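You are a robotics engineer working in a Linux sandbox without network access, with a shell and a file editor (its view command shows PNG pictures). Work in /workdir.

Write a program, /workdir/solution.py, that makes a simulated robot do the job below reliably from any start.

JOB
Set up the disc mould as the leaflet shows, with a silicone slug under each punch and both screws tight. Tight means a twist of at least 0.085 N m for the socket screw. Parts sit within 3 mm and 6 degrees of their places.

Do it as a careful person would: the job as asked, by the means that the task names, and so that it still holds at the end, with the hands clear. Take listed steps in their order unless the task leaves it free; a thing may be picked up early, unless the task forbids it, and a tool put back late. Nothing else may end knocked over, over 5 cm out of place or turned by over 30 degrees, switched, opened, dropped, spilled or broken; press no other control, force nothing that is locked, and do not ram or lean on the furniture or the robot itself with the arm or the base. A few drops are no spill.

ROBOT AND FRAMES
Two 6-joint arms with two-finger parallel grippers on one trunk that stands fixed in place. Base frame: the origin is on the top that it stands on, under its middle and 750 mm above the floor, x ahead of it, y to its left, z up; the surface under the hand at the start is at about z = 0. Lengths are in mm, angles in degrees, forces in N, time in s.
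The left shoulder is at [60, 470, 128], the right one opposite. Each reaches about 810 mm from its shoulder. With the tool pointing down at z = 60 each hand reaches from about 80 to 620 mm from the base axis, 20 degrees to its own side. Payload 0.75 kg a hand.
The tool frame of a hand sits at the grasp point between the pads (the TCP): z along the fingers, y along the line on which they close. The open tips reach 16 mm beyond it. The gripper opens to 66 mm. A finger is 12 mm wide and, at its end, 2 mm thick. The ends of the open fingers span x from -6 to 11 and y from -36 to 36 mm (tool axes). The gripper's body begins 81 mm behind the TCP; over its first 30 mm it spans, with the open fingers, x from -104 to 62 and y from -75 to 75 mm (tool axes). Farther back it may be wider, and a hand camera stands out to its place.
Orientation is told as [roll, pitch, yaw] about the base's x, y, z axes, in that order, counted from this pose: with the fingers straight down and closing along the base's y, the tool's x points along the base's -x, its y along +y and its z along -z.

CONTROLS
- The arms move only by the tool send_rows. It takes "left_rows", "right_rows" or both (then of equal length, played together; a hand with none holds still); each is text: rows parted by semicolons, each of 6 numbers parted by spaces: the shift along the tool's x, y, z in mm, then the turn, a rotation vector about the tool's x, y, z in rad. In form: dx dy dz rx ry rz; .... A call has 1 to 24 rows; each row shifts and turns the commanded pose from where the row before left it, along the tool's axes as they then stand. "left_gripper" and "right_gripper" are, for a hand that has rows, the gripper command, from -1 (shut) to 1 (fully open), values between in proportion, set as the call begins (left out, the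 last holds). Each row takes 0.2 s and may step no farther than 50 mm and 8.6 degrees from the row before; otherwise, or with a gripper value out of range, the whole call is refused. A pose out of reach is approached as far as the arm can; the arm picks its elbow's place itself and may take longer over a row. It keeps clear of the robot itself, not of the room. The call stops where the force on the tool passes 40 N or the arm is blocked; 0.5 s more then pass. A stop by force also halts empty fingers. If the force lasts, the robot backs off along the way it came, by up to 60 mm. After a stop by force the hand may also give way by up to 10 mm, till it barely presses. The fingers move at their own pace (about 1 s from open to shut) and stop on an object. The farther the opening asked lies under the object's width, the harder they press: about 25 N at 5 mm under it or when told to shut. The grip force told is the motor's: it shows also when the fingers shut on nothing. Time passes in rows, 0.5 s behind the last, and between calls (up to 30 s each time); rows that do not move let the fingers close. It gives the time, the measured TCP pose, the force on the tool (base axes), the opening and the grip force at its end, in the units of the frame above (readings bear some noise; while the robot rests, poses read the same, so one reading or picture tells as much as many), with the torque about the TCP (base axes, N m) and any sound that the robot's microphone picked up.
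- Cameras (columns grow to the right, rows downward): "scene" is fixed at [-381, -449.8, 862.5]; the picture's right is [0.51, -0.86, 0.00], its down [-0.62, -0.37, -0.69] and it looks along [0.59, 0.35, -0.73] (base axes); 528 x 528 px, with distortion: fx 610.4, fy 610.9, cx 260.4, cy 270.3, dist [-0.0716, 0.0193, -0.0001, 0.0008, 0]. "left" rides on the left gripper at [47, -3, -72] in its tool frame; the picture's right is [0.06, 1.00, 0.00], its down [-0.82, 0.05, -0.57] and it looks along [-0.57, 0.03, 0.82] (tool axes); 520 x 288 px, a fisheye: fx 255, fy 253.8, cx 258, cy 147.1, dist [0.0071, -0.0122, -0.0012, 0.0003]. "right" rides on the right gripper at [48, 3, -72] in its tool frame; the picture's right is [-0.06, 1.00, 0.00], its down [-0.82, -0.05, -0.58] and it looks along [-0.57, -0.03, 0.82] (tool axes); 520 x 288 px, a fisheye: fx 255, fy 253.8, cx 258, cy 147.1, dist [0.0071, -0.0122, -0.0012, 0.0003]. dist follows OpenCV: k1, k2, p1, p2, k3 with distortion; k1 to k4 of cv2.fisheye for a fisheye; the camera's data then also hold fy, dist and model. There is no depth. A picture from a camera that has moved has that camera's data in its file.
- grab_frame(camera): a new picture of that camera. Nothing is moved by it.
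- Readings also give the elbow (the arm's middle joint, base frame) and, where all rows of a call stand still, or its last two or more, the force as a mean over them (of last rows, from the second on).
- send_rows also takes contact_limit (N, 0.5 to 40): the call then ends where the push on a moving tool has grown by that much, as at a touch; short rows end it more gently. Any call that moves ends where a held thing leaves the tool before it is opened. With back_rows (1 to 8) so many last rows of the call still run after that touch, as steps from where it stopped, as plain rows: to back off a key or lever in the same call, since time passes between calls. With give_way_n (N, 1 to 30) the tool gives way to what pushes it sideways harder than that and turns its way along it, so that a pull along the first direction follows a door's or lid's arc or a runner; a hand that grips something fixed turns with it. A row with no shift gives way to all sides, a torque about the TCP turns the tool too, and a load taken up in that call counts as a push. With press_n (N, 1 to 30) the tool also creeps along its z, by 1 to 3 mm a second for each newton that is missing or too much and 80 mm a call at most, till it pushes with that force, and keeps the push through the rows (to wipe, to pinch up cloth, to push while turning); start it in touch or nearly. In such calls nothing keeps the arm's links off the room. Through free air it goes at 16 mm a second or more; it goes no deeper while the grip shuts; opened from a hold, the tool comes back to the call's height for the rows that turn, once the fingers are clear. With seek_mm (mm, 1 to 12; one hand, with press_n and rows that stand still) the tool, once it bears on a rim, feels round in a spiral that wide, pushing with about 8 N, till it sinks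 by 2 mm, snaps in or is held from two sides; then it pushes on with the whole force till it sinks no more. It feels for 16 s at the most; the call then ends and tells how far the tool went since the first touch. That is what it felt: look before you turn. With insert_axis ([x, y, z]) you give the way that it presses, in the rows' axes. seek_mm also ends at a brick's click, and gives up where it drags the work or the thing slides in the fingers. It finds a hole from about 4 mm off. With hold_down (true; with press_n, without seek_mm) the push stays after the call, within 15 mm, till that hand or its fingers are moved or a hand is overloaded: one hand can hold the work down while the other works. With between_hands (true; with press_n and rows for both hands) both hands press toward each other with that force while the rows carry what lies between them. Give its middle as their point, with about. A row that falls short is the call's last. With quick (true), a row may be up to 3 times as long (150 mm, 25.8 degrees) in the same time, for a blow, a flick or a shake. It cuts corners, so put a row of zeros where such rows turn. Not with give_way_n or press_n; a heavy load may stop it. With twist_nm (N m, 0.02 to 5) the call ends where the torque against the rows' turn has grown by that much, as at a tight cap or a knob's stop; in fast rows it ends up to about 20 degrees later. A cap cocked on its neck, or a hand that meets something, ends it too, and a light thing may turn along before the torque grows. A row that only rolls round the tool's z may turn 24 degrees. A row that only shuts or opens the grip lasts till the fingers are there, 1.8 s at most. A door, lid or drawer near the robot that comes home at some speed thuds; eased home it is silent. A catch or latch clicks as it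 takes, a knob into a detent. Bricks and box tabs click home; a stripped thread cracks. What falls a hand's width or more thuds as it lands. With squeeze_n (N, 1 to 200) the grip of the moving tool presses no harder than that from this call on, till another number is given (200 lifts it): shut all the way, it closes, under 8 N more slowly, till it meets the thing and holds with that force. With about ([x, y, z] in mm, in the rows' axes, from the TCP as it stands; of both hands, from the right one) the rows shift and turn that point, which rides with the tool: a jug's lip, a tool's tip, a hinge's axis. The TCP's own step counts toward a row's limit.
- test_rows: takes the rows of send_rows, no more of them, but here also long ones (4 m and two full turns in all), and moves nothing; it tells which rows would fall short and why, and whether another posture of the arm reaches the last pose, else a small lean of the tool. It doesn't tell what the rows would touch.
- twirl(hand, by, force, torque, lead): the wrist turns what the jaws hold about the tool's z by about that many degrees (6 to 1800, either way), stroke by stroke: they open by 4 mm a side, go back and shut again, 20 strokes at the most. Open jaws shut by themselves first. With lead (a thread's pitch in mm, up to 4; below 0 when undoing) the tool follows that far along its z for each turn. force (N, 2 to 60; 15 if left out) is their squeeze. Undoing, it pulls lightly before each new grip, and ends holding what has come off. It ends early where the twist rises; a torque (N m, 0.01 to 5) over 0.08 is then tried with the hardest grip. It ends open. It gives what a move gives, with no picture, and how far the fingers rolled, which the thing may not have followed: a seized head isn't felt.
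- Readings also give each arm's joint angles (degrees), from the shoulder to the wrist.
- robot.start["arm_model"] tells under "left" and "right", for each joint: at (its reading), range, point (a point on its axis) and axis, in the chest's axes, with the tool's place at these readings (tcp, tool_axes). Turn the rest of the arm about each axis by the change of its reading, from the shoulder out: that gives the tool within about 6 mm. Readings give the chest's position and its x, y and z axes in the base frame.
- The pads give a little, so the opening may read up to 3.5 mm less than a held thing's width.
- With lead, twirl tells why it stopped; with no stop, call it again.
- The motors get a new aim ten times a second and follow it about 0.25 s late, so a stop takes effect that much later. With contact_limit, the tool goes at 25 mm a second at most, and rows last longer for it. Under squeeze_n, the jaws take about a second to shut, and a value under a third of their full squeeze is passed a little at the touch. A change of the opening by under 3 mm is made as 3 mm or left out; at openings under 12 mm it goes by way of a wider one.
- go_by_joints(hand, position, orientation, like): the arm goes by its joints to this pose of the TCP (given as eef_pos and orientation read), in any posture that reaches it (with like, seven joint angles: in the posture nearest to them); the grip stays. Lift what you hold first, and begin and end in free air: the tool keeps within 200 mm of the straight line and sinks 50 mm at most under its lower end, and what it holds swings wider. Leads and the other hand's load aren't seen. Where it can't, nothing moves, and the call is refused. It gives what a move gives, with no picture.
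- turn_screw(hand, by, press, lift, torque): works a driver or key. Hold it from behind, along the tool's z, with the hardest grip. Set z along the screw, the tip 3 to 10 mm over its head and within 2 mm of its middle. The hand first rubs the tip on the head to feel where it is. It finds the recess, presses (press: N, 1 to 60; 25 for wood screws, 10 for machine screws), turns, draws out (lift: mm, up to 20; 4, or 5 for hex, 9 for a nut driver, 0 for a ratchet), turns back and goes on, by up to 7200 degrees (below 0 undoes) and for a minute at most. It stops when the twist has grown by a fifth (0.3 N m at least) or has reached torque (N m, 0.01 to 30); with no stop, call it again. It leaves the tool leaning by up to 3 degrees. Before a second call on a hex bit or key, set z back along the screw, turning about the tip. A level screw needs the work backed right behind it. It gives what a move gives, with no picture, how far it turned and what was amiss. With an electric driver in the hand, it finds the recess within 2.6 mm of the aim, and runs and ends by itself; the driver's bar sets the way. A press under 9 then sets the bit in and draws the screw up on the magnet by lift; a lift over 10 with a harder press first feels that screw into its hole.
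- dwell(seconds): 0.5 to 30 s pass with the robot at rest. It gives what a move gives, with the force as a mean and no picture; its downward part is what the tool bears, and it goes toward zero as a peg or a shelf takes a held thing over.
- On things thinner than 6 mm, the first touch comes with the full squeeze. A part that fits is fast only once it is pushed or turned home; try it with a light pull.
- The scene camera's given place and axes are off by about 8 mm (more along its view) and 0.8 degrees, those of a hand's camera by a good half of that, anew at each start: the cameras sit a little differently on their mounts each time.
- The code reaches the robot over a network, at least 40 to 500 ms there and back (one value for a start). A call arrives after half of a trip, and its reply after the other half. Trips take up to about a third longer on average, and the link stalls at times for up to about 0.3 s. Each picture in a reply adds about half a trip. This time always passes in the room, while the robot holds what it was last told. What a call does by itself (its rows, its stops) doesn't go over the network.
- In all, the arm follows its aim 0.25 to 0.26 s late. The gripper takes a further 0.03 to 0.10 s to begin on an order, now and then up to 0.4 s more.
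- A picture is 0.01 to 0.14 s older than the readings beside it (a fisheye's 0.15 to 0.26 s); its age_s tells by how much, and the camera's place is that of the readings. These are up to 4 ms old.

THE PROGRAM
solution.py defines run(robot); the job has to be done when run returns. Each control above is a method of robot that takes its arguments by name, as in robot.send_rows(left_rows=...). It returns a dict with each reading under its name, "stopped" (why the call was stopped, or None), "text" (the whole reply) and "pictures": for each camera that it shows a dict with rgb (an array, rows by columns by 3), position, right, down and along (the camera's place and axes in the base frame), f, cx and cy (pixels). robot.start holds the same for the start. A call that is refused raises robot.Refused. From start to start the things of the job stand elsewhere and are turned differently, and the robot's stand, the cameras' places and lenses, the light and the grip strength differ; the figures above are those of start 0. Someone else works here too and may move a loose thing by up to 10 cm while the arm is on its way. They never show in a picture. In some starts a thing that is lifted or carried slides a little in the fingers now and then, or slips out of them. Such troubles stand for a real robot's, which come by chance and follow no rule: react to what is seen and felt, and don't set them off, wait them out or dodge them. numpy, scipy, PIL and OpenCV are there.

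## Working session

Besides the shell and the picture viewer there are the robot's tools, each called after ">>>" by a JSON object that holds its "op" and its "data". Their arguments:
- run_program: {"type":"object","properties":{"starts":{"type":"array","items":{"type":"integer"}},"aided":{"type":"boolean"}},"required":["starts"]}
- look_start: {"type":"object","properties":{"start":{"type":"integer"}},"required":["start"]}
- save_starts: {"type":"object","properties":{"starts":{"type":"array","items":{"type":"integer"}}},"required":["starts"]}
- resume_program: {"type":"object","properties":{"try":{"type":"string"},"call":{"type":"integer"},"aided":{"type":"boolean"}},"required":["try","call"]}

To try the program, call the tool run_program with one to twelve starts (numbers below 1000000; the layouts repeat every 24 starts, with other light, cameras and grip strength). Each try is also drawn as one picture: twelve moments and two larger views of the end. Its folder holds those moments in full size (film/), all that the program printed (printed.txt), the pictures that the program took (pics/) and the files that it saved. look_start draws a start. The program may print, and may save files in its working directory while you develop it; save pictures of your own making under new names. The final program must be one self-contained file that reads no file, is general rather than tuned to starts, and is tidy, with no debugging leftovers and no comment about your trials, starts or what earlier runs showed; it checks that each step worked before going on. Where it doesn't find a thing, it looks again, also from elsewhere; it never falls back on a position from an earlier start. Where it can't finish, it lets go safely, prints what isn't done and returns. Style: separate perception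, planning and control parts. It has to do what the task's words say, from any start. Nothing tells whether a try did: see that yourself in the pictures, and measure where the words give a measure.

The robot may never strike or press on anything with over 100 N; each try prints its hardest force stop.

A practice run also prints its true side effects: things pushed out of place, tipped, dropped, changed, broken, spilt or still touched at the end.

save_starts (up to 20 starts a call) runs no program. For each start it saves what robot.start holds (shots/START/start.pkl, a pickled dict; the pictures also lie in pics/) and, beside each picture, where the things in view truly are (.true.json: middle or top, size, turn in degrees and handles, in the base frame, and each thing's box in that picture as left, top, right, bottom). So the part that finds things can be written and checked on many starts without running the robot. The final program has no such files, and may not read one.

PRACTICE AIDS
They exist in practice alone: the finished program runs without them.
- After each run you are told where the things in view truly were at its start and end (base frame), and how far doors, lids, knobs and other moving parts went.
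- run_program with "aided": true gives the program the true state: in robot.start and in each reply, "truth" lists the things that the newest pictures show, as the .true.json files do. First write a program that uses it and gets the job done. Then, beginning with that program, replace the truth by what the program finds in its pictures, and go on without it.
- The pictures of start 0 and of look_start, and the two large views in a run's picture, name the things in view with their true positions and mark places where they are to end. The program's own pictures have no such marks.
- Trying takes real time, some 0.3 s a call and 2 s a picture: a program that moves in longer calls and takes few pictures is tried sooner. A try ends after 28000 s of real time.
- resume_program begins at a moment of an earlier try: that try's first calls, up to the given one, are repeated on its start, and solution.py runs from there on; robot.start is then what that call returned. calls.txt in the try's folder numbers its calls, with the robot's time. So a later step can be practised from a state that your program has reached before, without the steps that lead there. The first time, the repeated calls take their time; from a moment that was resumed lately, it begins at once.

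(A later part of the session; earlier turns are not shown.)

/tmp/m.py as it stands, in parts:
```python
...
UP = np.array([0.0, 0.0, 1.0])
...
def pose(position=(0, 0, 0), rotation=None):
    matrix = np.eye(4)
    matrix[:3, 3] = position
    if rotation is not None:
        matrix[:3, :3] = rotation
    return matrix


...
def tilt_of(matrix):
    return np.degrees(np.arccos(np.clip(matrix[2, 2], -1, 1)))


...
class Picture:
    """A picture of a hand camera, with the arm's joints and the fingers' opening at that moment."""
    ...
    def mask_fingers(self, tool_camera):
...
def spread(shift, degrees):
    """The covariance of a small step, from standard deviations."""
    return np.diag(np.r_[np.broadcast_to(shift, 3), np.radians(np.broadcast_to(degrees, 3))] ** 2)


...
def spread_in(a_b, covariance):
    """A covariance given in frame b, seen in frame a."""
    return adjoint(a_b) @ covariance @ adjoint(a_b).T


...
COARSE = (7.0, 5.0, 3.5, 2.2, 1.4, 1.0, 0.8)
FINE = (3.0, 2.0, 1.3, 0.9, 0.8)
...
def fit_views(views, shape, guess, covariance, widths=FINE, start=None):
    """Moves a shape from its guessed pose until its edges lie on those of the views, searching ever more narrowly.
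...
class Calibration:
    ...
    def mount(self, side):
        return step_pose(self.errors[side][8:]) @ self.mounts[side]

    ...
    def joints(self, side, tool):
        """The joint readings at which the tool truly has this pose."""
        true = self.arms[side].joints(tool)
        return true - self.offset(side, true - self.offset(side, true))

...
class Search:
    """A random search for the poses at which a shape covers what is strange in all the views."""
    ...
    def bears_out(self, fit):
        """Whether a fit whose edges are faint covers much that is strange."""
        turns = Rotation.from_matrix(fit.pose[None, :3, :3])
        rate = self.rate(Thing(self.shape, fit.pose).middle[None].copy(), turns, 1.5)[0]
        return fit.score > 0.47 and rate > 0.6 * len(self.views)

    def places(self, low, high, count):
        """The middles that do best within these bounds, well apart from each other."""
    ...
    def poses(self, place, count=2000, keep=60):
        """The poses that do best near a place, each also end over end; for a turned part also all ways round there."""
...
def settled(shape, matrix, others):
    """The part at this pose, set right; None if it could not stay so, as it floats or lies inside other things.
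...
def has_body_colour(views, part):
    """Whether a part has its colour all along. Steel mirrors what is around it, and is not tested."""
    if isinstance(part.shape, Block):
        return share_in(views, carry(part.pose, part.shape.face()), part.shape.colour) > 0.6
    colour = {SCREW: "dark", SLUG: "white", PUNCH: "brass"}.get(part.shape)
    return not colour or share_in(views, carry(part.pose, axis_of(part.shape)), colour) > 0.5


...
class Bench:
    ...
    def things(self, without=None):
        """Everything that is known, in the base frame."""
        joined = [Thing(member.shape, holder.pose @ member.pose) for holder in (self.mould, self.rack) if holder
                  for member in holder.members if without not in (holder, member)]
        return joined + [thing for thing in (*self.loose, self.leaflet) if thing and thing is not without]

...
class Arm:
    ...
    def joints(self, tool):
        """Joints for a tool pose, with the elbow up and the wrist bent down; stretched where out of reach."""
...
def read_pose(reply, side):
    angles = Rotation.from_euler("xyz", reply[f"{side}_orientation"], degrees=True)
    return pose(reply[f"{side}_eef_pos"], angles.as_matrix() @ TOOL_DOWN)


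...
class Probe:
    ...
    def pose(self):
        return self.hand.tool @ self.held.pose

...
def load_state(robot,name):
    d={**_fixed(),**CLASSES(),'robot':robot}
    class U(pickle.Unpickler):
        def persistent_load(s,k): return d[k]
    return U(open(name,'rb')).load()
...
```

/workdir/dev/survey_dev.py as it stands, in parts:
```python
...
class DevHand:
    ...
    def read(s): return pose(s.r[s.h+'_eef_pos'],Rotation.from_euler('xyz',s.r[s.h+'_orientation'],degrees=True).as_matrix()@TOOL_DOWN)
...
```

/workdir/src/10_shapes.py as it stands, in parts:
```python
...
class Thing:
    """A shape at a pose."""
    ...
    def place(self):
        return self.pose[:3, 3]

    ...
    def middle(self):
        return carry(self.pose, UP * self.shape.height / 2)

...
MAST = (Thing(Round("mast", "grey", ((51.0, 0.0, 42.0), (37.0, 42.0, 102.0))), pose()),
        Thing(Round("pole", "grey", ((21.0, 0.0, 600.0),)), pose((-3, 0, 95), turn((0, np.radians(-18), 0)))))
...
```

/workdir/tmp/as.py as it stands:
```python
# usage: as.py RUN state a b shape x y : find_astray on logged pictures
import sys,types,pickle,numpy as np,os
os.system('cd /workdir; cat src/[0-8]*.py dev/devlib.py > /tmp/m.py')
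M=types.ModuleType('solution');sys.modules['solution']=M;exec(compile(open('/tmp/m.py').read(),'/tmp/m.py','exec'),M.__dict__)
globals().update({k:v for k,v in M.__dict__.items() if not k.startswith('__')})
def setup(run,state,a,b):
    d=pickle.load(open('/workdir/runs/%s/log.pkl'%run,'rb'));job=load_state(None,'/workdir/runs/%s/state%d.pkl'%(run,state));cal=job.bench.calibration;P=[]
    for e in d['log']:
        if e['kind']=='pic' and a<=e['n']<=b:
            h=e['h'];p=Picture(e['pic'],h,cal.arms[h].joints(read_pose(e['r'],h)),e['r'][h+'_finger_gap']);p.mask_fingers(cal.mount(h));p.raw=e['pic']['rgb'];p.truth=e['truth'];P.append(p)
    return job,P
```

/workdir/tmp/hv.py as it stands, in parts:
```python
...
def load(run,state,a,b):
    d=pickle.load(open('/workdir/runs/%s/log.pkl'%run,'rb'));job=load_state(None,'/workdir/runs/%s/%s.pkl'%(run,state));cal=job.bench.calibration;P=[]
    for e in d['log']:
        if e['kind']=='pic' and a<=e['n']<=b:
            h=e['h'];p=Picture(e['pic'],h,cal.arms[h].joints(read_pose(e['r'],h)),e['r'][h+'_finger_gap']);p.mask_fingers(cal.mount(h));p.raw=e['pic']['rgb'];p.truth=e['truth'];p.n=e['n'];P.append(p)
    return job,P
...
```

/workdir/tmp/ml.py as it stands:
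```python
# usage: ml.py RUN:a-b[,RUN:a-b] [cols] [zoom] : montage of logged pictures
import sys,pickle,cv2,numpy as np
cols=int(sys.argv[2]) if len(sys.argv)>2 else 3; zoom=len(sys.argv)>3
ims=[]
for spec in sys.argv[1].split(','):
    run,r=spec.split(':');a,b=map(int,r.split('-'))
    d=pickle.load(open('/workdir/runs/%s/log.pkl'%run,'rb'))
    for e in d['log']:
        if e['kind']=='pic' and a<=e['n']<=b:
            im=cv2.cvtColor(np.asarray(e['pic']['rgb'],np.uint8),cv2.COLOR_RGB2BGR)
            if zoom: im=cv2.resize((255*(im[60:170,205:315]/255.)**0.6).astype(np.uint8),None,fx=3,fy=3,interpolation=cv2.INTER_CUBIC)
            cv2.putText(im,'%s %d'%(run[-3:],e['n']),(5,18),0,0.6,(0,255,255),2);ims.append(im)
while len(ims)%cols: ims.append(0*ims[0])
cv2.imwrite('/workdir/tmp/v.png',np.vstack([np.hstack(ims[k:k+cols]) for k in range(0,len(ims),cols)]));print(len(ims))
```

```bash
cd /workdir; sed -n 249,372p runs/049_start125/notes.txt | grep -v "group\|target\|peck\| gap \| held " | cut -c1-200 | head -70; tail -5 runs/049_start125/printed.txt | cut -c1-1500
```

```text
 474 TROUBLE Trouble the slug is not home 
 474 == set in the slug at (-12.0, 0.0) recover
 476 == set in the slug at (-12.0, 0.0) 
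 492 astray []
 492 near slug [214. -64. 126.] 4 None
 516 cands slug []
 516 cands slug []
 516 suspects slug [[299.0, -271.0, 29.0], [304.0, -324.0, 29.0], [105.0, -134.0, 9.0], [40.0, -48.0, 7.0], [200.0, -127.0, 9.0], [192.0, -173.0, 9.0], [140.0, -303.0, 8.0], [-104.0, -24.0, 5.0]]
 529 astray []
 529 near slug [ 299. -271.   29.] 4 None
 542 astray []
 542 near slug [ 304. -324.   29.] 4 None
 571 cands slug []
 571 cands slug []
 571 suspects slug [[459.0, 315.0, 45.0], [160.0, 411.0, 9.0], [239.0, 548.0, 7.0], [279.0, 546.0, 9.0], [192.0, 550.0, 9.0], [171.0, 505.0, 8.0], [204.0, 462.0, 8.0], [314.0, 547.0, 6.0]]
 584 astray []
 584 near slug [459. 315.  45.] 4 None
 597 astray []
 597 near slug [160. 411.   9.] 4 None
 620 cands slug []
 620 cands slug []
 620 suspects slug [[297.0, -326.0, 31.0], [105.0, -135.0, 9.0], [298.0, -275.0, 29.0], [43.0, -47.0, 8.0], [193.0, -173.0, 8.0], [201.0, -128.0, 6.0], [104.0, 72.0, 9.0], [130.0, -301.0, 9.0]]
 633 astray []
 633 near slug [ 105. -135.    9.] 4 None
 647 astray []
 647 near slug [ 43. -47.   8.] 4 None
 647  take slug right -8 75 16.6 34.6 look [ 146.57 -234.82    0.  ] 0
 651   spare slug 0.85 1.00 [ 0.12 -2.5  -0.02  0.09 -0.03  0.  ]
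 653   spare slug 0.86 1.00 [ 0.34 -0.46 -0.06  0.03 -0.01  0.  ]
 659   shut 14.4 21.9 [0.55 0.18 0.56]
 676      sunk 1.5 lag 2.6 12.6
 676   sunk to 44.3
 680   judge slug 0.27
 680 == set in the slug at (24.0, 0.0) 
 707 cands slug []
 707 cands slug []
 707 suspects slug [[299.0, -271.0, 29.0], [304.0, -324.0, 29.0], [104.0, -134.0, 8.0], [40.0, -48.0, 7.0], [199.0, -127.0, 9.0], [192.0, -173.0, 9.0], [139.0, -300.0, 7.0], [-104.0, -24.0, 5.0]]
 720 astray []
 720 near slug [ 199. -127.    9.] 4 None
 733 astray []
 733 near slug [ 192. -173.    9.] 4 None
 759 cands slug []
 759 cands slug []
 759 suspects slug [[459.0, 315.0, 45.0], [160.0, 411.0, 9.0], [239.0, 548.0, 7.0], [278.0, 546.0, 9.0], [192.0, 550.0, 9.0], [171.0, 505.0, 8.0], [314.0, 547.0, 6.0], [203.0, 462.0, 8.0]]
 772 astray []
 772 near slug [239. 548.   7.] 4 None
 785 astray []
 785 near slug [278. 546.   9.] 4 None
 809 cands slug []
 809 cands slug []
 809 suspects slug [[304.0, -327.0, 27.0], [101.0, -130.0, 5.0], [300.0, -272.0, 32.0], [43.0, -47.0, 8.0], [193.0, -173.0, 8.0], [104.0, 72.0, 9.0], [198.0, -126.0, 9.0], [135.0, -302.0, 6.0]]
 824 astray []
 824 near slug [104.  72.   9.] 4 None
 826 TROUBLE Absent no slug is in sight 
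 826 == set in the slug at (24.0, 0.0) recover
 828 == set in the slug at (24.0, 0.0) 
 831   judge slug -0.25
 834   judge slug -0.31
 837   judge slug 0.00
 840   judge slug -0.35
 840   cocked [(0.3, 0.81, [1.6, -0.8, 19.6, -0.7, 5.0, -0.0]), (0.3, 0.67, [0.8, -2.2, 16.3, 5.9, 2.9, -0.0]), (0.3, 0.69, [3.1, 1.4, 18.0, -3.7, 7.2, -0.0]), (0.3, 0.77, [1.4, 1.8, 19.9, -2.5, 4.3, 
 840 TROUBLE Trouble the slug is not home 
 840 == set in the slug at (24.0, 0.0) recover
 842 == set in the slug at (24.0, 0.0) 
 866 cands slug []
 866 cands slug []
 866 suspects slug [[299.0, -272.0, 29.0], [304.0, -324.0, 29.0], [105.0, -134.0, 9.0], [40.0, -48.0, 7.0], [200.0, -128.0, 9.0], [192.0, -174.0, 9.0], [140.0, -300.0, 7.0], [-104.0, -24.0, 5.0]]
 866 TROUBLE Trouble the right arm finds no free way 
 866 == set in the slug at (24.0, 0.0) recover
 868 == set in the slug at (24.0, 0.0) 
 2:seat. 7:lift 12:seat.........END13 18:lift 20:lift..
```

```bash
cd /workdir; cat > tmp/wh.py <<'E'
# usage: wh.py RUN name a : last true places of parts of a name
import sys,pickle,numpy as np
d=pickle.load(open('/workdir/runs/%s/log.pkl'%sys.argv[1],'rb'));seen={}
a,b=(int(x) for x in sys.argv[3].split('-'))
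for e in d['log']:
    if e['kind']=='pic' and a<=e['n']<=b:
        for t in e['truth'] or []:
            if sys.argv[2] in t['name']: seen.setdefault((tuple(int(x) for x in np.round(np.array(t['centre'])/4)*4),round(t['tilt']/10)*10),[]).append(e['n'])
for k,v in seen.items(): print(k,len(v),v[:8],v[-1])
print('B',d['B'][:2,3].round(),np.degrees(np.arctan2(d['B'][1,0],d['B'][0,0])).round())
E
python tmp/wh.py 049_start125 slug 460-1022; echo; python tmp/wh.py 049_start126 screw 506-1193; echo;python tmp/wh.py 049_start129 screw 410-1474; echo;python tmp/wh.py 049_start132 screw 421-1379; grep -n "class .*Trouble\|class .*(Exception" -A1 src/*.py
```

```text
((144, -240, 8), 0) 57 [465, 468, 471, 474, 482, 485, 488, 492] 653
((212, -72, 52), 50) 47 [465, 468, 471, 474, 482, 485, 488, 492] 666
((212, -20, 36), 0) 84 [465, 468, 471, 474, 482, 485, 488, 492] 1019
((148, -236, 48), 0) 1 [661] 661
((216, -56, 80), 0) 1 [664] 664
((212, -56, 64), 0) 1 [666] 666
((212, -56, 36), 0) 104 [680, 686, 689, 692, 695, 698, 701, 704] 1022
((212, -72, 52), 30) 81 [680, 686, 689, 692, 701, 704, 707, 710] 1022
B [217. -67.] -91.0

((340, -200, 32), 80) 126 [515, 518, 521, 525, 528, 531, 534, 537] 1190
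((332, -240, 68), 0) 1 [609] 609
((120, 32, 80), 0) 1 [612] 612
((120, 32, 64), 0) 1 [614] 614
((120, 32, 40), 0) 44 [705, 719, 722, 730, 739, 742, 748, 751] 1193
B [152. -45.] -76.0

((208, -20, 52), 0) 311 [416, 419, 422, 425, 433, 436, 439, 443] 1474
((276, -288, 24), 0) 10 [501, 525, 528, 531, 535, 538, 541, 548] 593
((200, 0, 80), 0) 1 [615] 615
((200, 0, 64), 0) 1 [617] 617
((200, 0, 40), 10) 41 [696, 783, 812, 815, 958, 961, 971, 979] 1474
B [162. -75.] -124.0

((284, -56, 24), 0) 56 [427, 430, 433, 436, 446, 449, 452, 456] 615
((280, -56, 64), 0) 1 [620] 620
((144, 48, 76), 0) 1 [623] 623
((148, 48, 64), 0) 1 [625] 625
((144, 48, 40), 0) 218 [650, 653, 656, 659, 662, 665, 668, 671] 1379
B [136. -34.] -104.0
src/00_head.py:26:class Trouble(Exception):
src/00_head.py-27-    """A step did not work."""
--
src/00_head.py:30:class Absent(Trouble):
src/00_head.py-31-    """A part is not where it was thought to be."""
--
src/00_head.py:34:class Askew(Trouble):
src/00_head.py-35-    """A part cannot be set in as it is held."""
--
src/00_head.py:46:class Cornered(Trouble):
src/00_head.py-47-    """No grasp gets at a part."""
--
src/00_head.py:50:class MouldMoved(Trouble):
src/00_head.py-51-    """The mould is not where it was seen before."""
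```

```bash
cd /workdir; sed -n 198,283p runs/049_start126/notes.txt | grep -v "target\|peck\| gap \| held " | cut -c1-170 | head -70; python tmp/ml.py 049_start126:515-553 3
```

```text
 503 FORCED DROP lift screw [ 332.11 -193.4    51.89]
 506 TROUBLE Trouble DROP lift 
 506 == set in the screw at (-80.0, -13.0) recover
 509 == set in the screw at (-80.0, -13.0) 
 525   group rack 0.79 0.68 [-0.45  1.21 -0.85  0.62  0.12 -0.04]
 525   spare screw 0.43 0.65 [ 0.22 -1.01 -0.   -0.01  0.01  0.  ]
 525   group rack 0.77 0.37 [-0.21  0.27 -0.01  0.26 -0.01 -0.01]
 525   spare screw 0.47 0.62 [-0.57  0.27  0.    0.01 -0.01 -0.  ]
 525   group rack 0.76 0.34 [-0.02  0.25  1.03 -0.   -0.07 -0.08]
 525   spare screw 0.29 0.65 [-3.04 -0.37  0.   -0.01 -0.01 -0.  ]
 525   group rack 0.76 1.00 [-0.09  0.24  0.22  0.3  -0.01 -0.13]
 525   spare screw 0.42 0.62 [-0.12  0.74 -0.01 -0.   -0.    0.  ]
 525 astray []
 525 near screw [ 331. -191.  106.] 4 None
 549   group rack 0.79 0.90 [ 0.07 -0.43  1.4   0.2  -0.17 -0.1 ]
 549   spare screw 0.53 0.61 [ 0.99 -1.23 -0.   -0.    0.01 -0.  ]
 549   group rack 0.78 0.44 [-0.12  0.69 -0.18  0.07  0.    0.04]
 549   spare screw 0.49 0.62 [ 0.17 -0.33  0.   -0.01  0.   -0.  ]
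 549   group rack 0.76 0.32 [-0.86 -0.05  0.63  0.1   0.05 -0.1 ]
 549   spare screw 0.61 0.64 [ 3.5   1.04  0.07 -0.    0.02  0.  ]
 549   group rack 0.82 0.53 [-0.47  1.06 -0.12  0.35  0.05  0.05]
 549   spare screw 0.51 0.62 [-0.93  0.   -0.01  0.01 -0.01 -0.  ]
 549   group rack 0.83 0.71 [-0.05  1.16 -0.67  0.38  0.09  0.08]
 549   spare screw 0.55 0.59 [ 0.77 -0.75  0.01  0.02  0.   -0.  ]
 549   group rack 0.74 0.87 [-0.35  0.06  0.69  0.08 -0.19 -0.16]
 549   spare screw 0.54 0.71 [ 1.6  -1.96 -0.    0.02 -0.   -0.  ]
 549  take screw right 0 45 9.3 27.3 look [ 333.14 -197.8    13.  ] 0
 553   group rack 0.72 0.34 [-0.1   0.68  0.22  0.19 -0.07  0.09]
 553   spare screw 0.40 0.67 [ 0.31 -2.59  0.01  0.02  0.01 -0.  ]
 553 TROUBLE Absent the screw is not where it was 
 553 == set in the screw at (-80.0, -13.0) recover
 555 == set in the screw at (-80.0, -13.0) 
 571   group rack 0.80 0.71 [-0.16  0.96 -0.24  0.54  0.06  0.06]
 571   spare screw 0.38 0.65 [ 0.19 -0.79 -0.01 -0.02  0.01  0.  ]
 571   group rack 0.79 0.39 [-0.08  0.43 -0.05  0.22 -0.05 -0.04]
 571   spare screw 0.45 0.65 [-0.62  0.35  0.    0.01 -0.01 -0.  ]
 571   group rack 0.73 0.42 [ 0.19  0.15  1.16 -0.17 -0.08  0.  ]
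 571   spare screw 0.28 0.64 [ 2.25 -1.39 -0.02 -0.02  0.03  0.  ]
 571   group rack 0.76 1.00 [ 0.14 -0.2   0.28  0.07 -0.07 -0.13]
 571   spare screw 0.42 0.65 [-0.38  0.81 -0.01 -0.01 -0.01  0.  ]
 571 astray []
 571 near screw [ 333. -198.   26.] 4 None
 595   group rack 0.78 0.91 [ 0.57 -0.49  1.71  0.28 -0.26 -0.21]
 595   spare screw 0.57 0.61 [ 1.36 -1.58 -0.    0.    0.01 -0.  ]
 595   group rack 0.75 0.43 [ 0.28  0.18 -0.17  0.07 -0.06  0.1 ]
 595   spare screw 0.49 0.62 [-0.7  -0.1  -0.01 -0.01 -0.   -0.  ]
 595   group rack 0.77 0.32 [-0.41  0.23  0.17  0.08  0.03 -0.03]
 595   spare screw 0.47 0.64 [ 0.89 -1.05  0.03  0.    0.01 -0.  ]
 595   group rack 0.82 0.53 [-0.24  0.7  -0.15  0.34  0.06 -0.02]
 595   spare screw 0.52 0.62 [-0.99 -0.69 -0.02  0.01 -0.01  0.  ]
 595   group rack 0.80 0.71 [ 0.57  0.58 -0.65  0.39 -0.07  0.04]
 595   spare screw 0.52 0.63 [-0.05 -0.38 -0.    0.01 -0.02  0.  ]
 595   group rack 0.73 0.87 [-0.23  0.08  0.57 -0.37 -0.35 -0.16]
 595   spare screw 0.58 0.72 [ 1.11 -1.15 -0.    0.01 -0.01 -0.  ]
 595  take screw right 0 45 9.3 27.3 look [ 332.19 -239.79   13.  ] 0
 599   group rack 0.79 0.40 [ 0.02  0.27  0.69  0.52 -0.09  0.  ]
 599   spare screw 0.81 0.67 [-0.05  0.08  0.   -0.   -0.01 -0.  ]
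 601   spare screw 0.78 0.65 [-0.09  0.03  0.02  0.02 -0.02 -0.  ]
 607   shut 8.8 22.8 [ 0.56 -0.03  0.3 ]
 612   group bolster 0.89 0.35 [-0.42  0.59 -0.4   0.38 -0.18  0.  ]
 614   group bolster 0.88 0.32 [ 0.24  0.06  0.89  0.4  -0.28 -0.09]
 627      sunk 5.9 lag 4.4 9.4
 635      centred [-0.13  0.51  5.01]
 639      sunk 5.7 lag 5.5 10.6
 649      centred [-0.02  0.37  5.31]
 653      sunk 3.9 lag 3.6 11.1
 653   sunk to 25.9
 656 == set in the screw at (56.0, 13.0) 
 656  take screw right 0 90 9.3 27.3 look [ 333.14 -197.8    13.  ] 0
 660   group rack 0.60 0.20 [ 0.34  0.3   1.09  0.01 -0.05 -0.03]
15
```

View /workdir/tmp/v.png

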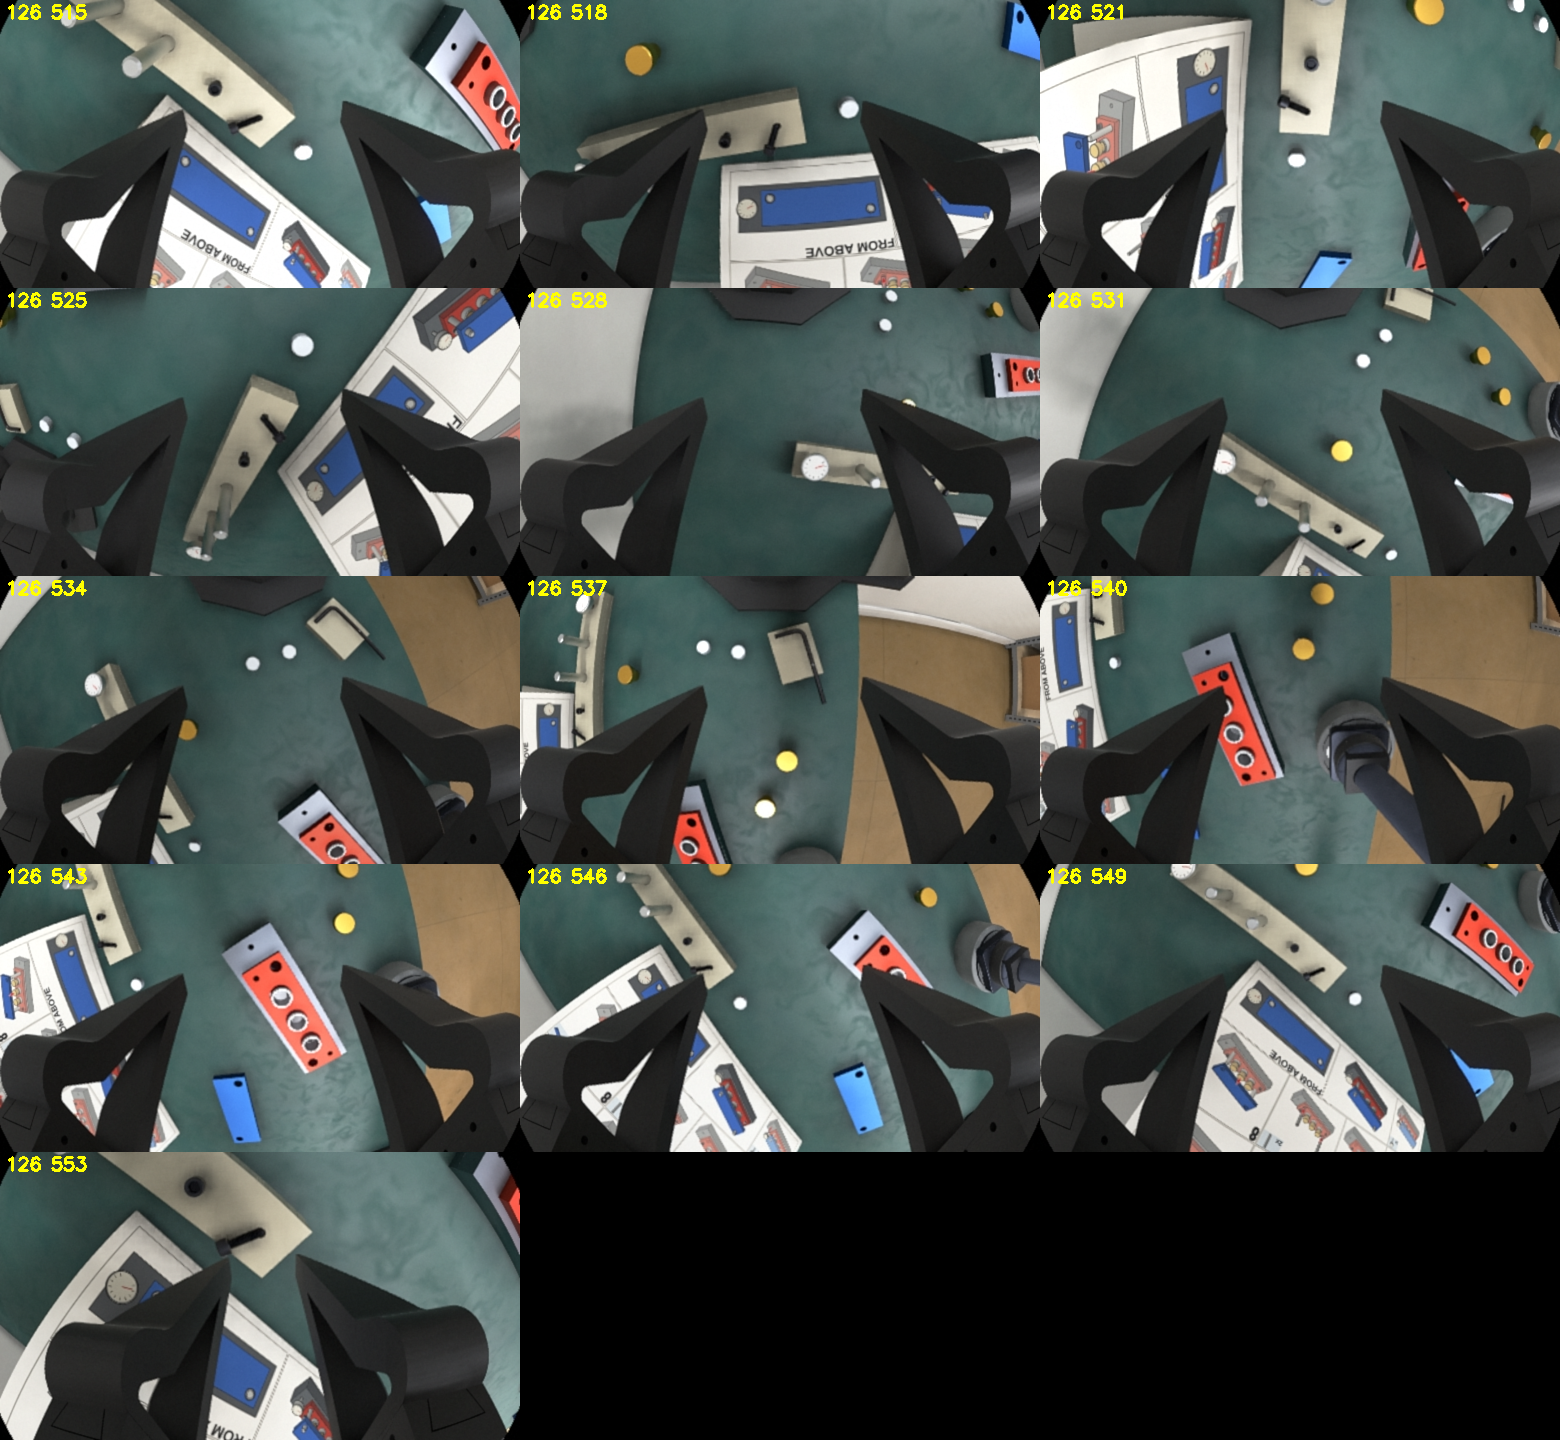

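```bash
cd /workdir; cat >> tmp/as.py <<'E'
import glob
def at(run,n,k=4):
    run='/workdir/runs/'+run;d=pickle.load(open(run+'/log.pkl','rb'));E=[e for e in d['log'] if e['kind']=='pic' and e['n']<=n][-k:]
    st=max((int(f.split('_')[-1][:-4]),f) for f in glob.glob(run+'/state*_*.pkl') if int(f.split('_')[-1][:-4])<n)[1]
    job=load_state(None,st);cal=job.bench.calibration;P=[]
    for e in E:
        h=e['h'];p=Picture(e['pic'],h,cal.arms[h].joints(read_pose(e['r'],h)),e['r'][h+'_finger_gap']);p.mask_fingers(cal.mount(h));p.truth=e['truth'];P.append(p)
    return job,P
E
cat > tmp/t2.py <<'E'
exec(open('/workdir/tmp/as.py').read())
def go(run,n,shape,place,name):
    job,P=at(run,n);B=job.bench;place=np.array(place,float)
    print([t for t in P[0].truth if name in t['name']])
    views=B.views(P,B.keys);others=[*B.things(),*MAST,*B.keys];middle=pose(UP*shape.height/2)
    S=Search(views,shape,others);spots=S.places(place[:2]-100,place[:2]+100,3);print(np.round(spots))
    cv2.imwrite('/workdir/tmp/v.png',np.vstack([np.hstack([(255*m).astype(np.uint8) for m in S.maps[k:k+2]]) for k in (0,2)]))
    for spot in spots:
        fits=[fit_views(views,shape,s,spread_in(middle,spread(8,20)),COARSE) for s in S.poses(spot)]
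        for f in sorted(fits,key=lambda f:-f.support)[:4]:
            t=Thing(shape,f.pose);print('  ',t.middle.round(1),round(tilt_of(f.pose)),'%.2f %.2f %.0f'%(f.score,f.seen,f.support),has_body_colour(views,t),bool(settled(shape,f.pose,others)),S.bears_out(f))
go(*eval(sys.argv[1]))
E
python tmp/t2.py "('049_start126',525,SCREW,(331,-191,106),'screw')"; sed -n 28,135p src/10_shapes.py
```

```text
[{'name': 'socket screw', 'centre': [341.0, -202.0, 30.0], 'size': [10.0, 10.0, 26.0], 'yaw': -134.0, 'tilt': 80, 'foot_top_z': [21.0, 39.0]}]
[[ 337. -200.   29.]
 [ 393. -185.    9.]
 [ 398. -138.    7.]]
   [ 339.5 -200.3   17.1] 147 0.65 1.11 17 False False False
   [ 339.8 -201.1   18. ] 143 0.65 1.11 16 False False False
   [ 342.4 -202.2   19.7] 118 0.71 0.78 16 False False False
   [ 346.4 -197.2   25.6] 74 0.57 2.17 16 False False False
   [ 396.5 -204.1   11.2] 121 0.72 2.01 38 False False False
   [ 396.9 -199.5   11.2] 120 0.70 2.16 34 False False False
   [ 397.9 -194.6   10.2] 61 0.79 1.25 31 False False False
   [ 396.5 -200.1   12.8] 129 0.66 1.90 30 False False False
   [ 402.6 -154.7   10.5] 120 0.71 1.85 31 False False False
   [ 401.9 -163.     9.7] 126 0.71 1.19 21 False False False
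   [ 397.4 -118.4    7.4] 92 0.53 3.17 19 False True False
   [ 408.  -162.6   10.6] 84 0.69 0.86 16 False False False
    a, b = (low - start) / run, (high - start) / run
    return np.minimum(a, b), np.maximum(a, b)


@dataclass(frozen=True)
class Round:
    """A turned part, standing on z = 0: cylinders (radius, from z, to z), and the radius of a bore in its top.

    Its rests are the tilts at which it may lie once it has fallen over.
    """
    name: str
    colour: str
    steps: tuple
    bore: float = 0.0
    rests: tuple = ()

    @property
    def height(self):
        return self.steps[-1][2]

    @property
    def radius(self):
        return max(step[0] for step in self.steps)

    def top_edges(self):
        radii = [r for r in (self.steps[-1][0], self.bore) if r]
        return join([ring(0, 0, self.height, r, 24) for r in radii])

    def edges(self, eye):
        """The edges that an eye at this place of the part's frame can see."""
        curves = [ring(0, 0, self.height, self.bore, 36)] if self.bore else []
        bearing, distance = np.arctan2(eye[1], eye[0]), norm(eye[:2])
        for radius, low, high in self.steps:
            count = int(np.clip(4 * radius, 20, 48))
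            curves += [ring(0, 0, low, radius, count), ring(0, 0, high, radius, count)]
            if distance > 1.3 * radius:
                for angle in bearing + np.arccos(radius / distance) * np.array([-1, 1]):
                    x, y = radius * np.cos(angle), radius * np.sin(angle)
                    curves.append(line((x, y, low), (x, y, high), int(np.clip((high - low) / 2.5, 2, 30))))
        points, tangents = join(curves)
        seen = ~self.hides(points, eye, -0.05)
        return points[seen], tangents[seen]

    def hides(self, points, eye, swell):
        hidden = np.zeros(len(points), bool)
        run = (eye - points)[:, :2]
        nearest = -(points[:, :2] * run).sum(1) / ((run ** 2).sum(1) + 1e-9)
        for radius, low, high in self.steps:
            first, last = sight_span(points[:, 2], eye[2], low - swell, high + swell)
            first, last = np.maximum(first, 0), np.minimum(last, 1)
            share = np.clip(nearest, first, np.maximum(first, last))
            hidden |= (first < last) & (norm(points[:, :2] + share[:, None] * run, axis=1) < radius + swell)
        return hidden

    def face(self):
        """Points of the top face."""
        outer = self.steps[-1][0]
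        radii = [(outer + self.bore) / 2] if self.bore else [0.3 * outer, 0.65 * outer]
        return join([ring(0, 0, self.height, r, 16) for r in radii])[0]

    def surround(self, margin):
        """Points of the ground around it."""
        return ring(0, 0, 0, self.radius + margin, 24)[0]

    def skin(self):
        """Points all over it."""
        return np.vstack([ring(0, 0, z, r, 8)[0] for r, low, high in self.steps
                          for z in np.linspace(low, high, int((high - low) / 15) + 2)])

    def distance(self, points):
        out, z = norm(points[:, :2], axis=1), points[:, 2]
        return np.min([np.hypot(np.maximum(out - r, 0), np.maximum(np.maximum(low - z, z - high), 0))
                       for r, low, high in self.steps], axis=0)

    def is_solid_at(self, points):
        return (self.distance(points) == 0) & (norm(points[:, :2], axis=1) >= self.bore)


@dataclass(frozen=True)
class Block:
    """A flat part, lying on z = 0 about its middle, with holes (x, y, radius) in its top.

    Its lower edges count only if it is aloft, since shadows blur them on a ground.
    """
    name: str
    colour: str
    length: float
    width: float
    height: float
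    holes: tuple = ()
    aloft: bool = False
    rests = ()

    def mirrored(self):
        """What it looks like upside down."""
        return replace(self, holes=tuple((x, -y, radius) for x, y, radius in self.holes))

    def corners(self, z, margin=0.0):
        x, y = self.length / 2 + margin, self.width / 2 + margin
        return np.array([(x, y, z), (-x, y, z), (-x, -y, z), (x, -y, z)])

    def rim(self, z, spacing, margin=0.0):
        corners = self.corners(z, margin)
        return [line(a, b, int(norm(b - a) / spacing) + 1) for a, b in zip(corners, np.roll(corners, -1, 0))]

    def top_edges(self):
        return join(self.rim(self.height, 8) + [ring(x, y, self.height, r, 16) for x, y, r in self.holes if r > 5])
```

```bash
cd /workdir; sed -n 60,201p src/20_picture.py; grep -n "^RACK\|^KEY" -A1 src/10_shapes.py
```

```text
    def edges_across(self, pixels, normals, reach, keep=3):
        """Offsets along the normals, and strengths (0 to 1), of the strongest edges near each pixel."""
        offsets = np.arange(-np.ceil(reach) - 1, np.ceil(reach) + 1.01, 0.5)
        tangents = normals[:, ::-1] * (1, -1)
        profile = np.mean([self.sample((pixels + side * tangents)[:, None] + offsets[:, None] * normals[:, None])
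                           for side in (-1, 0, 1)], axis=0)
        slope = norm(profile[:, 2:] - profile[:, :-2], axis=2)
        before, here, after = slope[:, :-2], slope[:, 1:-1], slope[:, 2:]
        peaks = np.where((here > before) & (here >= after), here, 0)
        within = np.clip(0.5 * (before - after) / np.minimum(before - 2 * here + after, -1e-6), -0.5, 0.5)
        best = np.argsort(-peaks, axis=1)[:, :keep]
        strength = np.take_along_axis(peaks, best, 1) ** 2
        return offsets[2:-2][best] + 0.5 * np.take_along_axis(within, best, 1), strength / (strength + 7.0 ** 2)


@dataclass
class Fit:
    """A part's pose, how well its edges match and what share of them is seen.

    The information is that of a small step in the part's own frame.
    """
    pose: np.ndarray
    score: float = 0.0
    seen: float = 0.0
    information: np.ndarray = field(default_factory=lambda: np.zeros((6, 6)))
    points: int = 0

    @property
    def support(self):
        """How many more edge points match than would by chance."""
        return self.points * (self.score - 0.45)


def spread(shift, degrees):
    """The covariance of a small step, from standard deviations."""
    return np.diag(np.r_[np.broadcast_to(shift, 3), np.radians(np.broadcast_to(degrees, 3))] ** 2)


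def adjoint(a_b):
    """Maps a small step in frame b to the same motion as a step in frame a."""
    rotation = a_b[:3, :3]
    return np.block([[rotation, np.cross(a_b[:3, 3], rotation.T).T], [np.zeros((3, 3)), rotation]])


def spread_in(a_b, covariance):
    """A covariance given in frame b, seen in frame a."""
    return adjoint(a_b) @ covariance @ adjoint(a_b).T


def pixels_and_normals(picture, camera_part, points, tangents):
    pixels = picture.project(carry(camera_part, points))
    along = picture.project(carry(camera_part, points + 0.1 * tangents)) - pixels
    return pixels, along[:, ::-1] * (1, -1) / (norm(along, axis=1, keepdims=True) + 1e-12)


def visible_edges(picture, shape, camera_part, blockers):
    """The shape's edge points that the picture shows, their pixels and normals, and their share of all its edges."""
    points, tangents = shape.edges(inv(camera_part)[:3, 3])
    pixels, normals = pixels_and_normals(picture, camera_part, points, tangents)
    seen = picture.shows(pixels) & ~hidden_by(blockers, carry(camera_part, points), np.zeros(3))
    return points[seen], pixels[seen], normals[seen], seen.sum() / max(len(seen), 1)


COARSE = (7.0, 5.0, 3.5, 2.2, 1.4, 1.0, 0.8)
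FINE = (3.0, 2.0, 1.3, 0.9, 0.8)


@dataclass
class View:
    """A picture with its camera's pose in some frame. Blockers are things in the camera's frame that hide edges."""
    picture: Picture
    camera: np.ndarray
    blockers: list


class Edges:
    """The edges that a view shows within about a width, in pixels, of those of a shape at a pose."""

    NUDGES = np.array([0.01] * 3 + [1e-4] * 3)

    def __init__(self, view, shape, at, width):
        self.picture, self.frame, self.width = view.picture, inv(view.camera), width
        edges = visible_edges(self.picture, shape, self.frame @ at, view.blockers)
        self.points, self.pixels, self.normals, self.seen = edges
        self.usable = len(self.points) >= 10
        if self.usable:
            self.offsets, self.strength = self.picture.edges_across(self.pixels, self.normals, max(3.0, 2 * width))
            self.slopes = np.stack([self.slide(at @ step_pose(step)) for step in np.diag(self.NUDGES)], 1) / self.NUDGES

    def slide(self, at):
        return ((self.picture.project(carry(self.frame @ at, self.points)) - self.pixels) * self.normals).sum(1)

    def pull(self, at):
        """The information and the pull that these edges have on a step from this pose."""
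        misses = self.offsets - self.slide(at)[:, None]
        weights = self.strength * np.exp(-0.5 * (misses / self.width) ** 2)
        weights /= (weights.sum(1, keepdims=True) + 0.15) * (1.5 * self.width) ** 2
        return self.slopes.T @ (self.slopes * weights.sum(1)[:, None]), self.slopes.T @ (weights * misses).sum(1)

    def matches(self, at):
        return (self.strength * np.exp(-0.5 * (self.offsets - self.slide(at)[:, None]) ** 2)).max(1)


def fit_views(views, shape, guess, covariance, widths=FINE, start=None):
    """Moves a shape from its guessed pose until its edges lie on those of the views, searching ever more narrowly.

    The covariance tells how far the guess may be off.
    """
    current, prior = guess if start is None else start, inv(covariance)
    for width in widths:
        found = [edges for edges in (Edges(view, shape, current, width) for view in views) if edges.usable]
        if not found:
            return Fit(current)
        for _ in range(3):
            information, pull = map(sum, zip(*(edges.pull(current) for edges in found)))
            pull = pull - prior @ step_of(inv(guess) @ current)
            current = current @ step_pose(np.linalg.solve(information + prior, pull))
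    matches = np.hstack([edges.matches(current) for edges in found])
    return Fit(current, matches.mean(), sum(edges.seen for edges in found), information, len(matches))


def fit_shape(picture, shape, guess, covariance, widths=FINE, blockers=(), start=None):
    """A fit to one picture, in its camera's frame."""
    return fit_views([View(picture, pose(), blockers)], shape, guess, covariance, widths, start)


def fit_around(picture, shape, guess, covariance, offsets, widths=FINE, blockers=()):
    """The best fit among those that start from these offsets of the guess, given in the part's frame."""
    fits = [fit_shape(picture, shape, guess, covariance, widths, blockers, guess @ offset) for offset in offsets]
    return max(fits, key=lambda fit: fit.score * min(fit.seen, 0.5))


def star(radius, count=6):
    """No shift, and shifts of this length in all level directions."""
    return [pose()] + [pose(shift) for shift in ring(0, 0, 0, radius, count)[0]]


def fit_resting(picture, camera, thing, covariance, offsets, widths, blockers, shape=None):
    """Fits a thing of the base frame. Covariance and offsets are given in level axes at its middle."""
    level = inv(thing.pose) @ pose(thing.middle)
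    return fit_around(picture, shape or thing.shape, inv(camera) @ thing.pose, spread_in(level, covariance),
                      [level @ offset @ inv(level) for offset in offsets], widths, blockers)
211:RACK = Block("rack", "beige", 240.0, 40.0, 26.0)
212-INSERT = Round("insert", "steel", ((14.75, 0.0, 18.3), (12.25, 18.3, 39.6)), bore=9.0, rests=(90, 180))
--
218:KEY_STAND = Block("key's stand", "beige", 60.0, 45.0, 18.0)
219:KEY_ROOM = Block("hex key", "black", 130.0, 50.0, 23.0)
220:RACK_SLOTS = ((SCREW, -99.5, 13.0), (SCREW, -57.5, 13.0), (PILLAR, -10.0, 4.0), (PILLAR, 40.0, 4.0),
221-              (THERMOMETER, 98.0, 4.0))
222:RACKED = (SCREW, PILLAR, THERMOMETER)
223-BORE_BOTTOM, SLUG_THICKNESS, SLUG_TOP_RADIUS = 20.0, 11.0, 7.6
```

```bash
cd /workdir; cat > tmp/t2.py <<'E'
exec(open('/workdir/tmp/as.py').read())
def go(run,n,shape,place,name):
    job,P=at(run,n);B=job.bench;place=np.array(place,float)
    print([(t['centre'],t['tilt']) for t in P[0].truth if name in t['name']])
    views=B.views(P,B.keys);others=[*B.things(),*MAST,*B.keys];middle=pose(UP*shape.height/2)
    S=Search(views,shape,others);spots=S.places(place[:2]-100,place[:2]+100,3);print(np.round(spots).tolist())
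    cv2.imwrite('/workdir/tmp/v.png',np.vstack([np.hstack([np.hstack([np.dstack([(255*m).astype(np.uint8)]*3)//2+np.asarray(p.rgb[...,::-1]//2,np.uint8)]) for m,p in zip(S.maps[k:k+2],P[k:k+2])]) for k in (0,2)]))
    for spot in spots[:2]:
      poses=S.poses(spot);print('first',Thing(shape,poses[0]).middle.round(1),round(tilt_of(poses[0])))
      for sp,W in ((spread(8,20),COARSE),(spread(2,10),FINE),(spread(1.,10),FINE[1:])):
        fits=[fit_views(views,shape,s,spread_in(middle,sp),W) for s in poses]
        for f in sorted(fits,key=lambda f:-f.support)[:2]:
            t=Thing(shape,f.pose);print('  ',W[0],t.middle.round(1),round(tilt_of(f.pose)),'%.2f %.2f %.0f'%(f.score,f.seen,f.support),has_body_colour(views,t),bool(settled(shape,f.pose,others)),S.bears_out(f))
go(*eval(sys.argv[1]))
E
python tmp/t2.py "('049_start126',525,SCREW,(331,-191,106),'screw')"; grep -n "near" runs/049_start129/notes.txt | head -3;  python tmp/t2.py "('049_start125',492,SLUG,(214,-64,126),'slug')"; cp tmp/v.png tmp/v1.png; python tmp/t2.py "('049_start129',443,SCREW,(203,-20,126),'screw')"; python -c "
import cv2,numpy as np
cv2.imwrite('/workdir/tmp/v.png',np.vstack([cv2.imread('/workdir/tmp/v1.png'),cv2.imread('/workdir/tmp/v.png')]))"
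```

```text
[([341.0, -202.0, 30.0], 80)]
[[337.0, -200.0, 29.0], [393.0, -185.0, 9.0], [398.0, -138.0, 7.0]]
first [ 339.9 -202.5   26.3] 159
   7.0 [ 339.5 -200.3   17.1] 147 0.65 1.11 17 False False False
   7.0 [ 339.8 -201.1   18. ] 143 0.65 1.11 16 False False False
   3.0 [ 342.2 -203.4   29.3] 76 0.62 3.36 41 True True False
   3.0 [ 340.9 -204.8   24.1] 112 0.71 1.30 25 False False False
   2.0 [ 339.4 -203.4   24. ] 65 0.55 1.81 12 False False False
   2.0 [ 338.8 -203.1   26.9] 117 0.52 1.67 9 True False True
first [ 388.7 -202.1    6.4] 72
   7.0 [ 396.5 -204.1   11.2] 121 0.72 2.01 38 False False False
   7.0 [ 396.9 -199.5   11.2] 120 0.70 2.16 34 False False False
   3.0 [ 387.7 -203.3    6.5] 94 0.51 3.34 15 False True False
   3.0 [ 387.9 -203.1    6.4] 92 0.51 3.43 15 False True False
   2.0 [ 388.  -202.7    6.2] 93 0.51 3.43 14 False True False
   2.0 [ 390.9 -202.7    6.9] 120 0.52 2.71 14 False False False
99: 215 near insert [172. -12. 115.] 4 (array([128.67,  15.14,  14.75]), 90)
108: 252 near insert [121.  15.  54.] 4 (array([128.78,  -4.96,  19.8 ]), 0)
154: 343 near retainer plate [147. 117.  68.] 4 (array([145.09, 188.84,   6.  ]), 0)
[([145.0, -238.0, 6.0], 0), ([213.0, -71.0, 53.0], 53), ([213.0, -19.0, 36.0], 0)]
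[[249.0, -96.0, 9.0], [116.0, -127.0, 10.0], [216.0, -71.0, 53.0]]
first [250.3 -95.9  11.5] 63
   7.0 [244.3 -94.9  13. ] 94 0.82 0.32 7 False False False
   7.0 [244.2 -98.9  12. ] 95 0.76 0.30 5 False False False
   3.0 [244.8 -96.3  10.7] 86 0.85 0.43 7 False False False
   3.0 [ 245.3 -100.    10.8] 88 0.56 0.54 3 False False False
   2.0 [247.7 -97.3  12.8] 66 0.42 0.82 -1 False False False
   2.0 [248.1 -96.9  11.2] 64 0.42 0.89 -1 False False False
first [ 113.1 -126.8    4.9] 6
   7.0 [ 109.5 -120.8    8.3] 99 0.66 0.80 9 False False False
   7.0 [ 112.  -121.5   10.6] 143 0.62 1.03 9 False False False
   3.0 [ 113.2 -125.6    4.9] 124 0.50 1.28 4 False True False
   3.0 [ 111.8 -124.3    6. ] 21 0.48 1.13 2 False False False
   2.0 [ 111.9 -124.8    5.4] 26 0.46 1.16 1 False False False
   2.0 [ 111.9 -125.1    4.9] 26 0.45 1.23 -0 False False False
[([206.0, -21.0, 53.0], 0)]
[[202.0, -19.0, 52.0], [236.0, -36.0, 4.0], [210.0, 16.0, 5.0]]
first [201.2 -21.4  50.8] 19
   7.0 [202.  -21.6  52.2] 1 0.75 3.07 51 False True False
   7.0 [202.  -21.6  52.1] 1 0.74 3.07 50 False True False
   3.0 [202.  -21.6  52. ] 1 0.74 3.06 48 False True False
   3.0 [202.  -21.7  52. ] 1 0.73 3.06 48 False True False
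   2.0 [202.  -21.7  51.9] 1 0.74 3.06 49 False True False
   2.0 [202.  -21.6  51.9] 1 0.73 3.07 48 False True False
first [233.9 -38.    5.5] 94
   7.0 [225.  -29.3   7.6] 100 0.45 0.65 -0 False False False
   7.0 [227.1 -25.1   6.2] 77 0.44 0.81 -0 False False False
   3.0 [231.7 -35.5   4.3] 82 0.31 1.47 -12 False True False
   3.0 [231.7 -35.8   4. ] 82 0.30 1.49 -13 False True False
   2.0 [232.6 -37.4   5. ] 21 0.20 1.65 -20 False False False
   2.0 [234.3 -36.3   5.6] 60 0.22 1.60 -21 False True False
```

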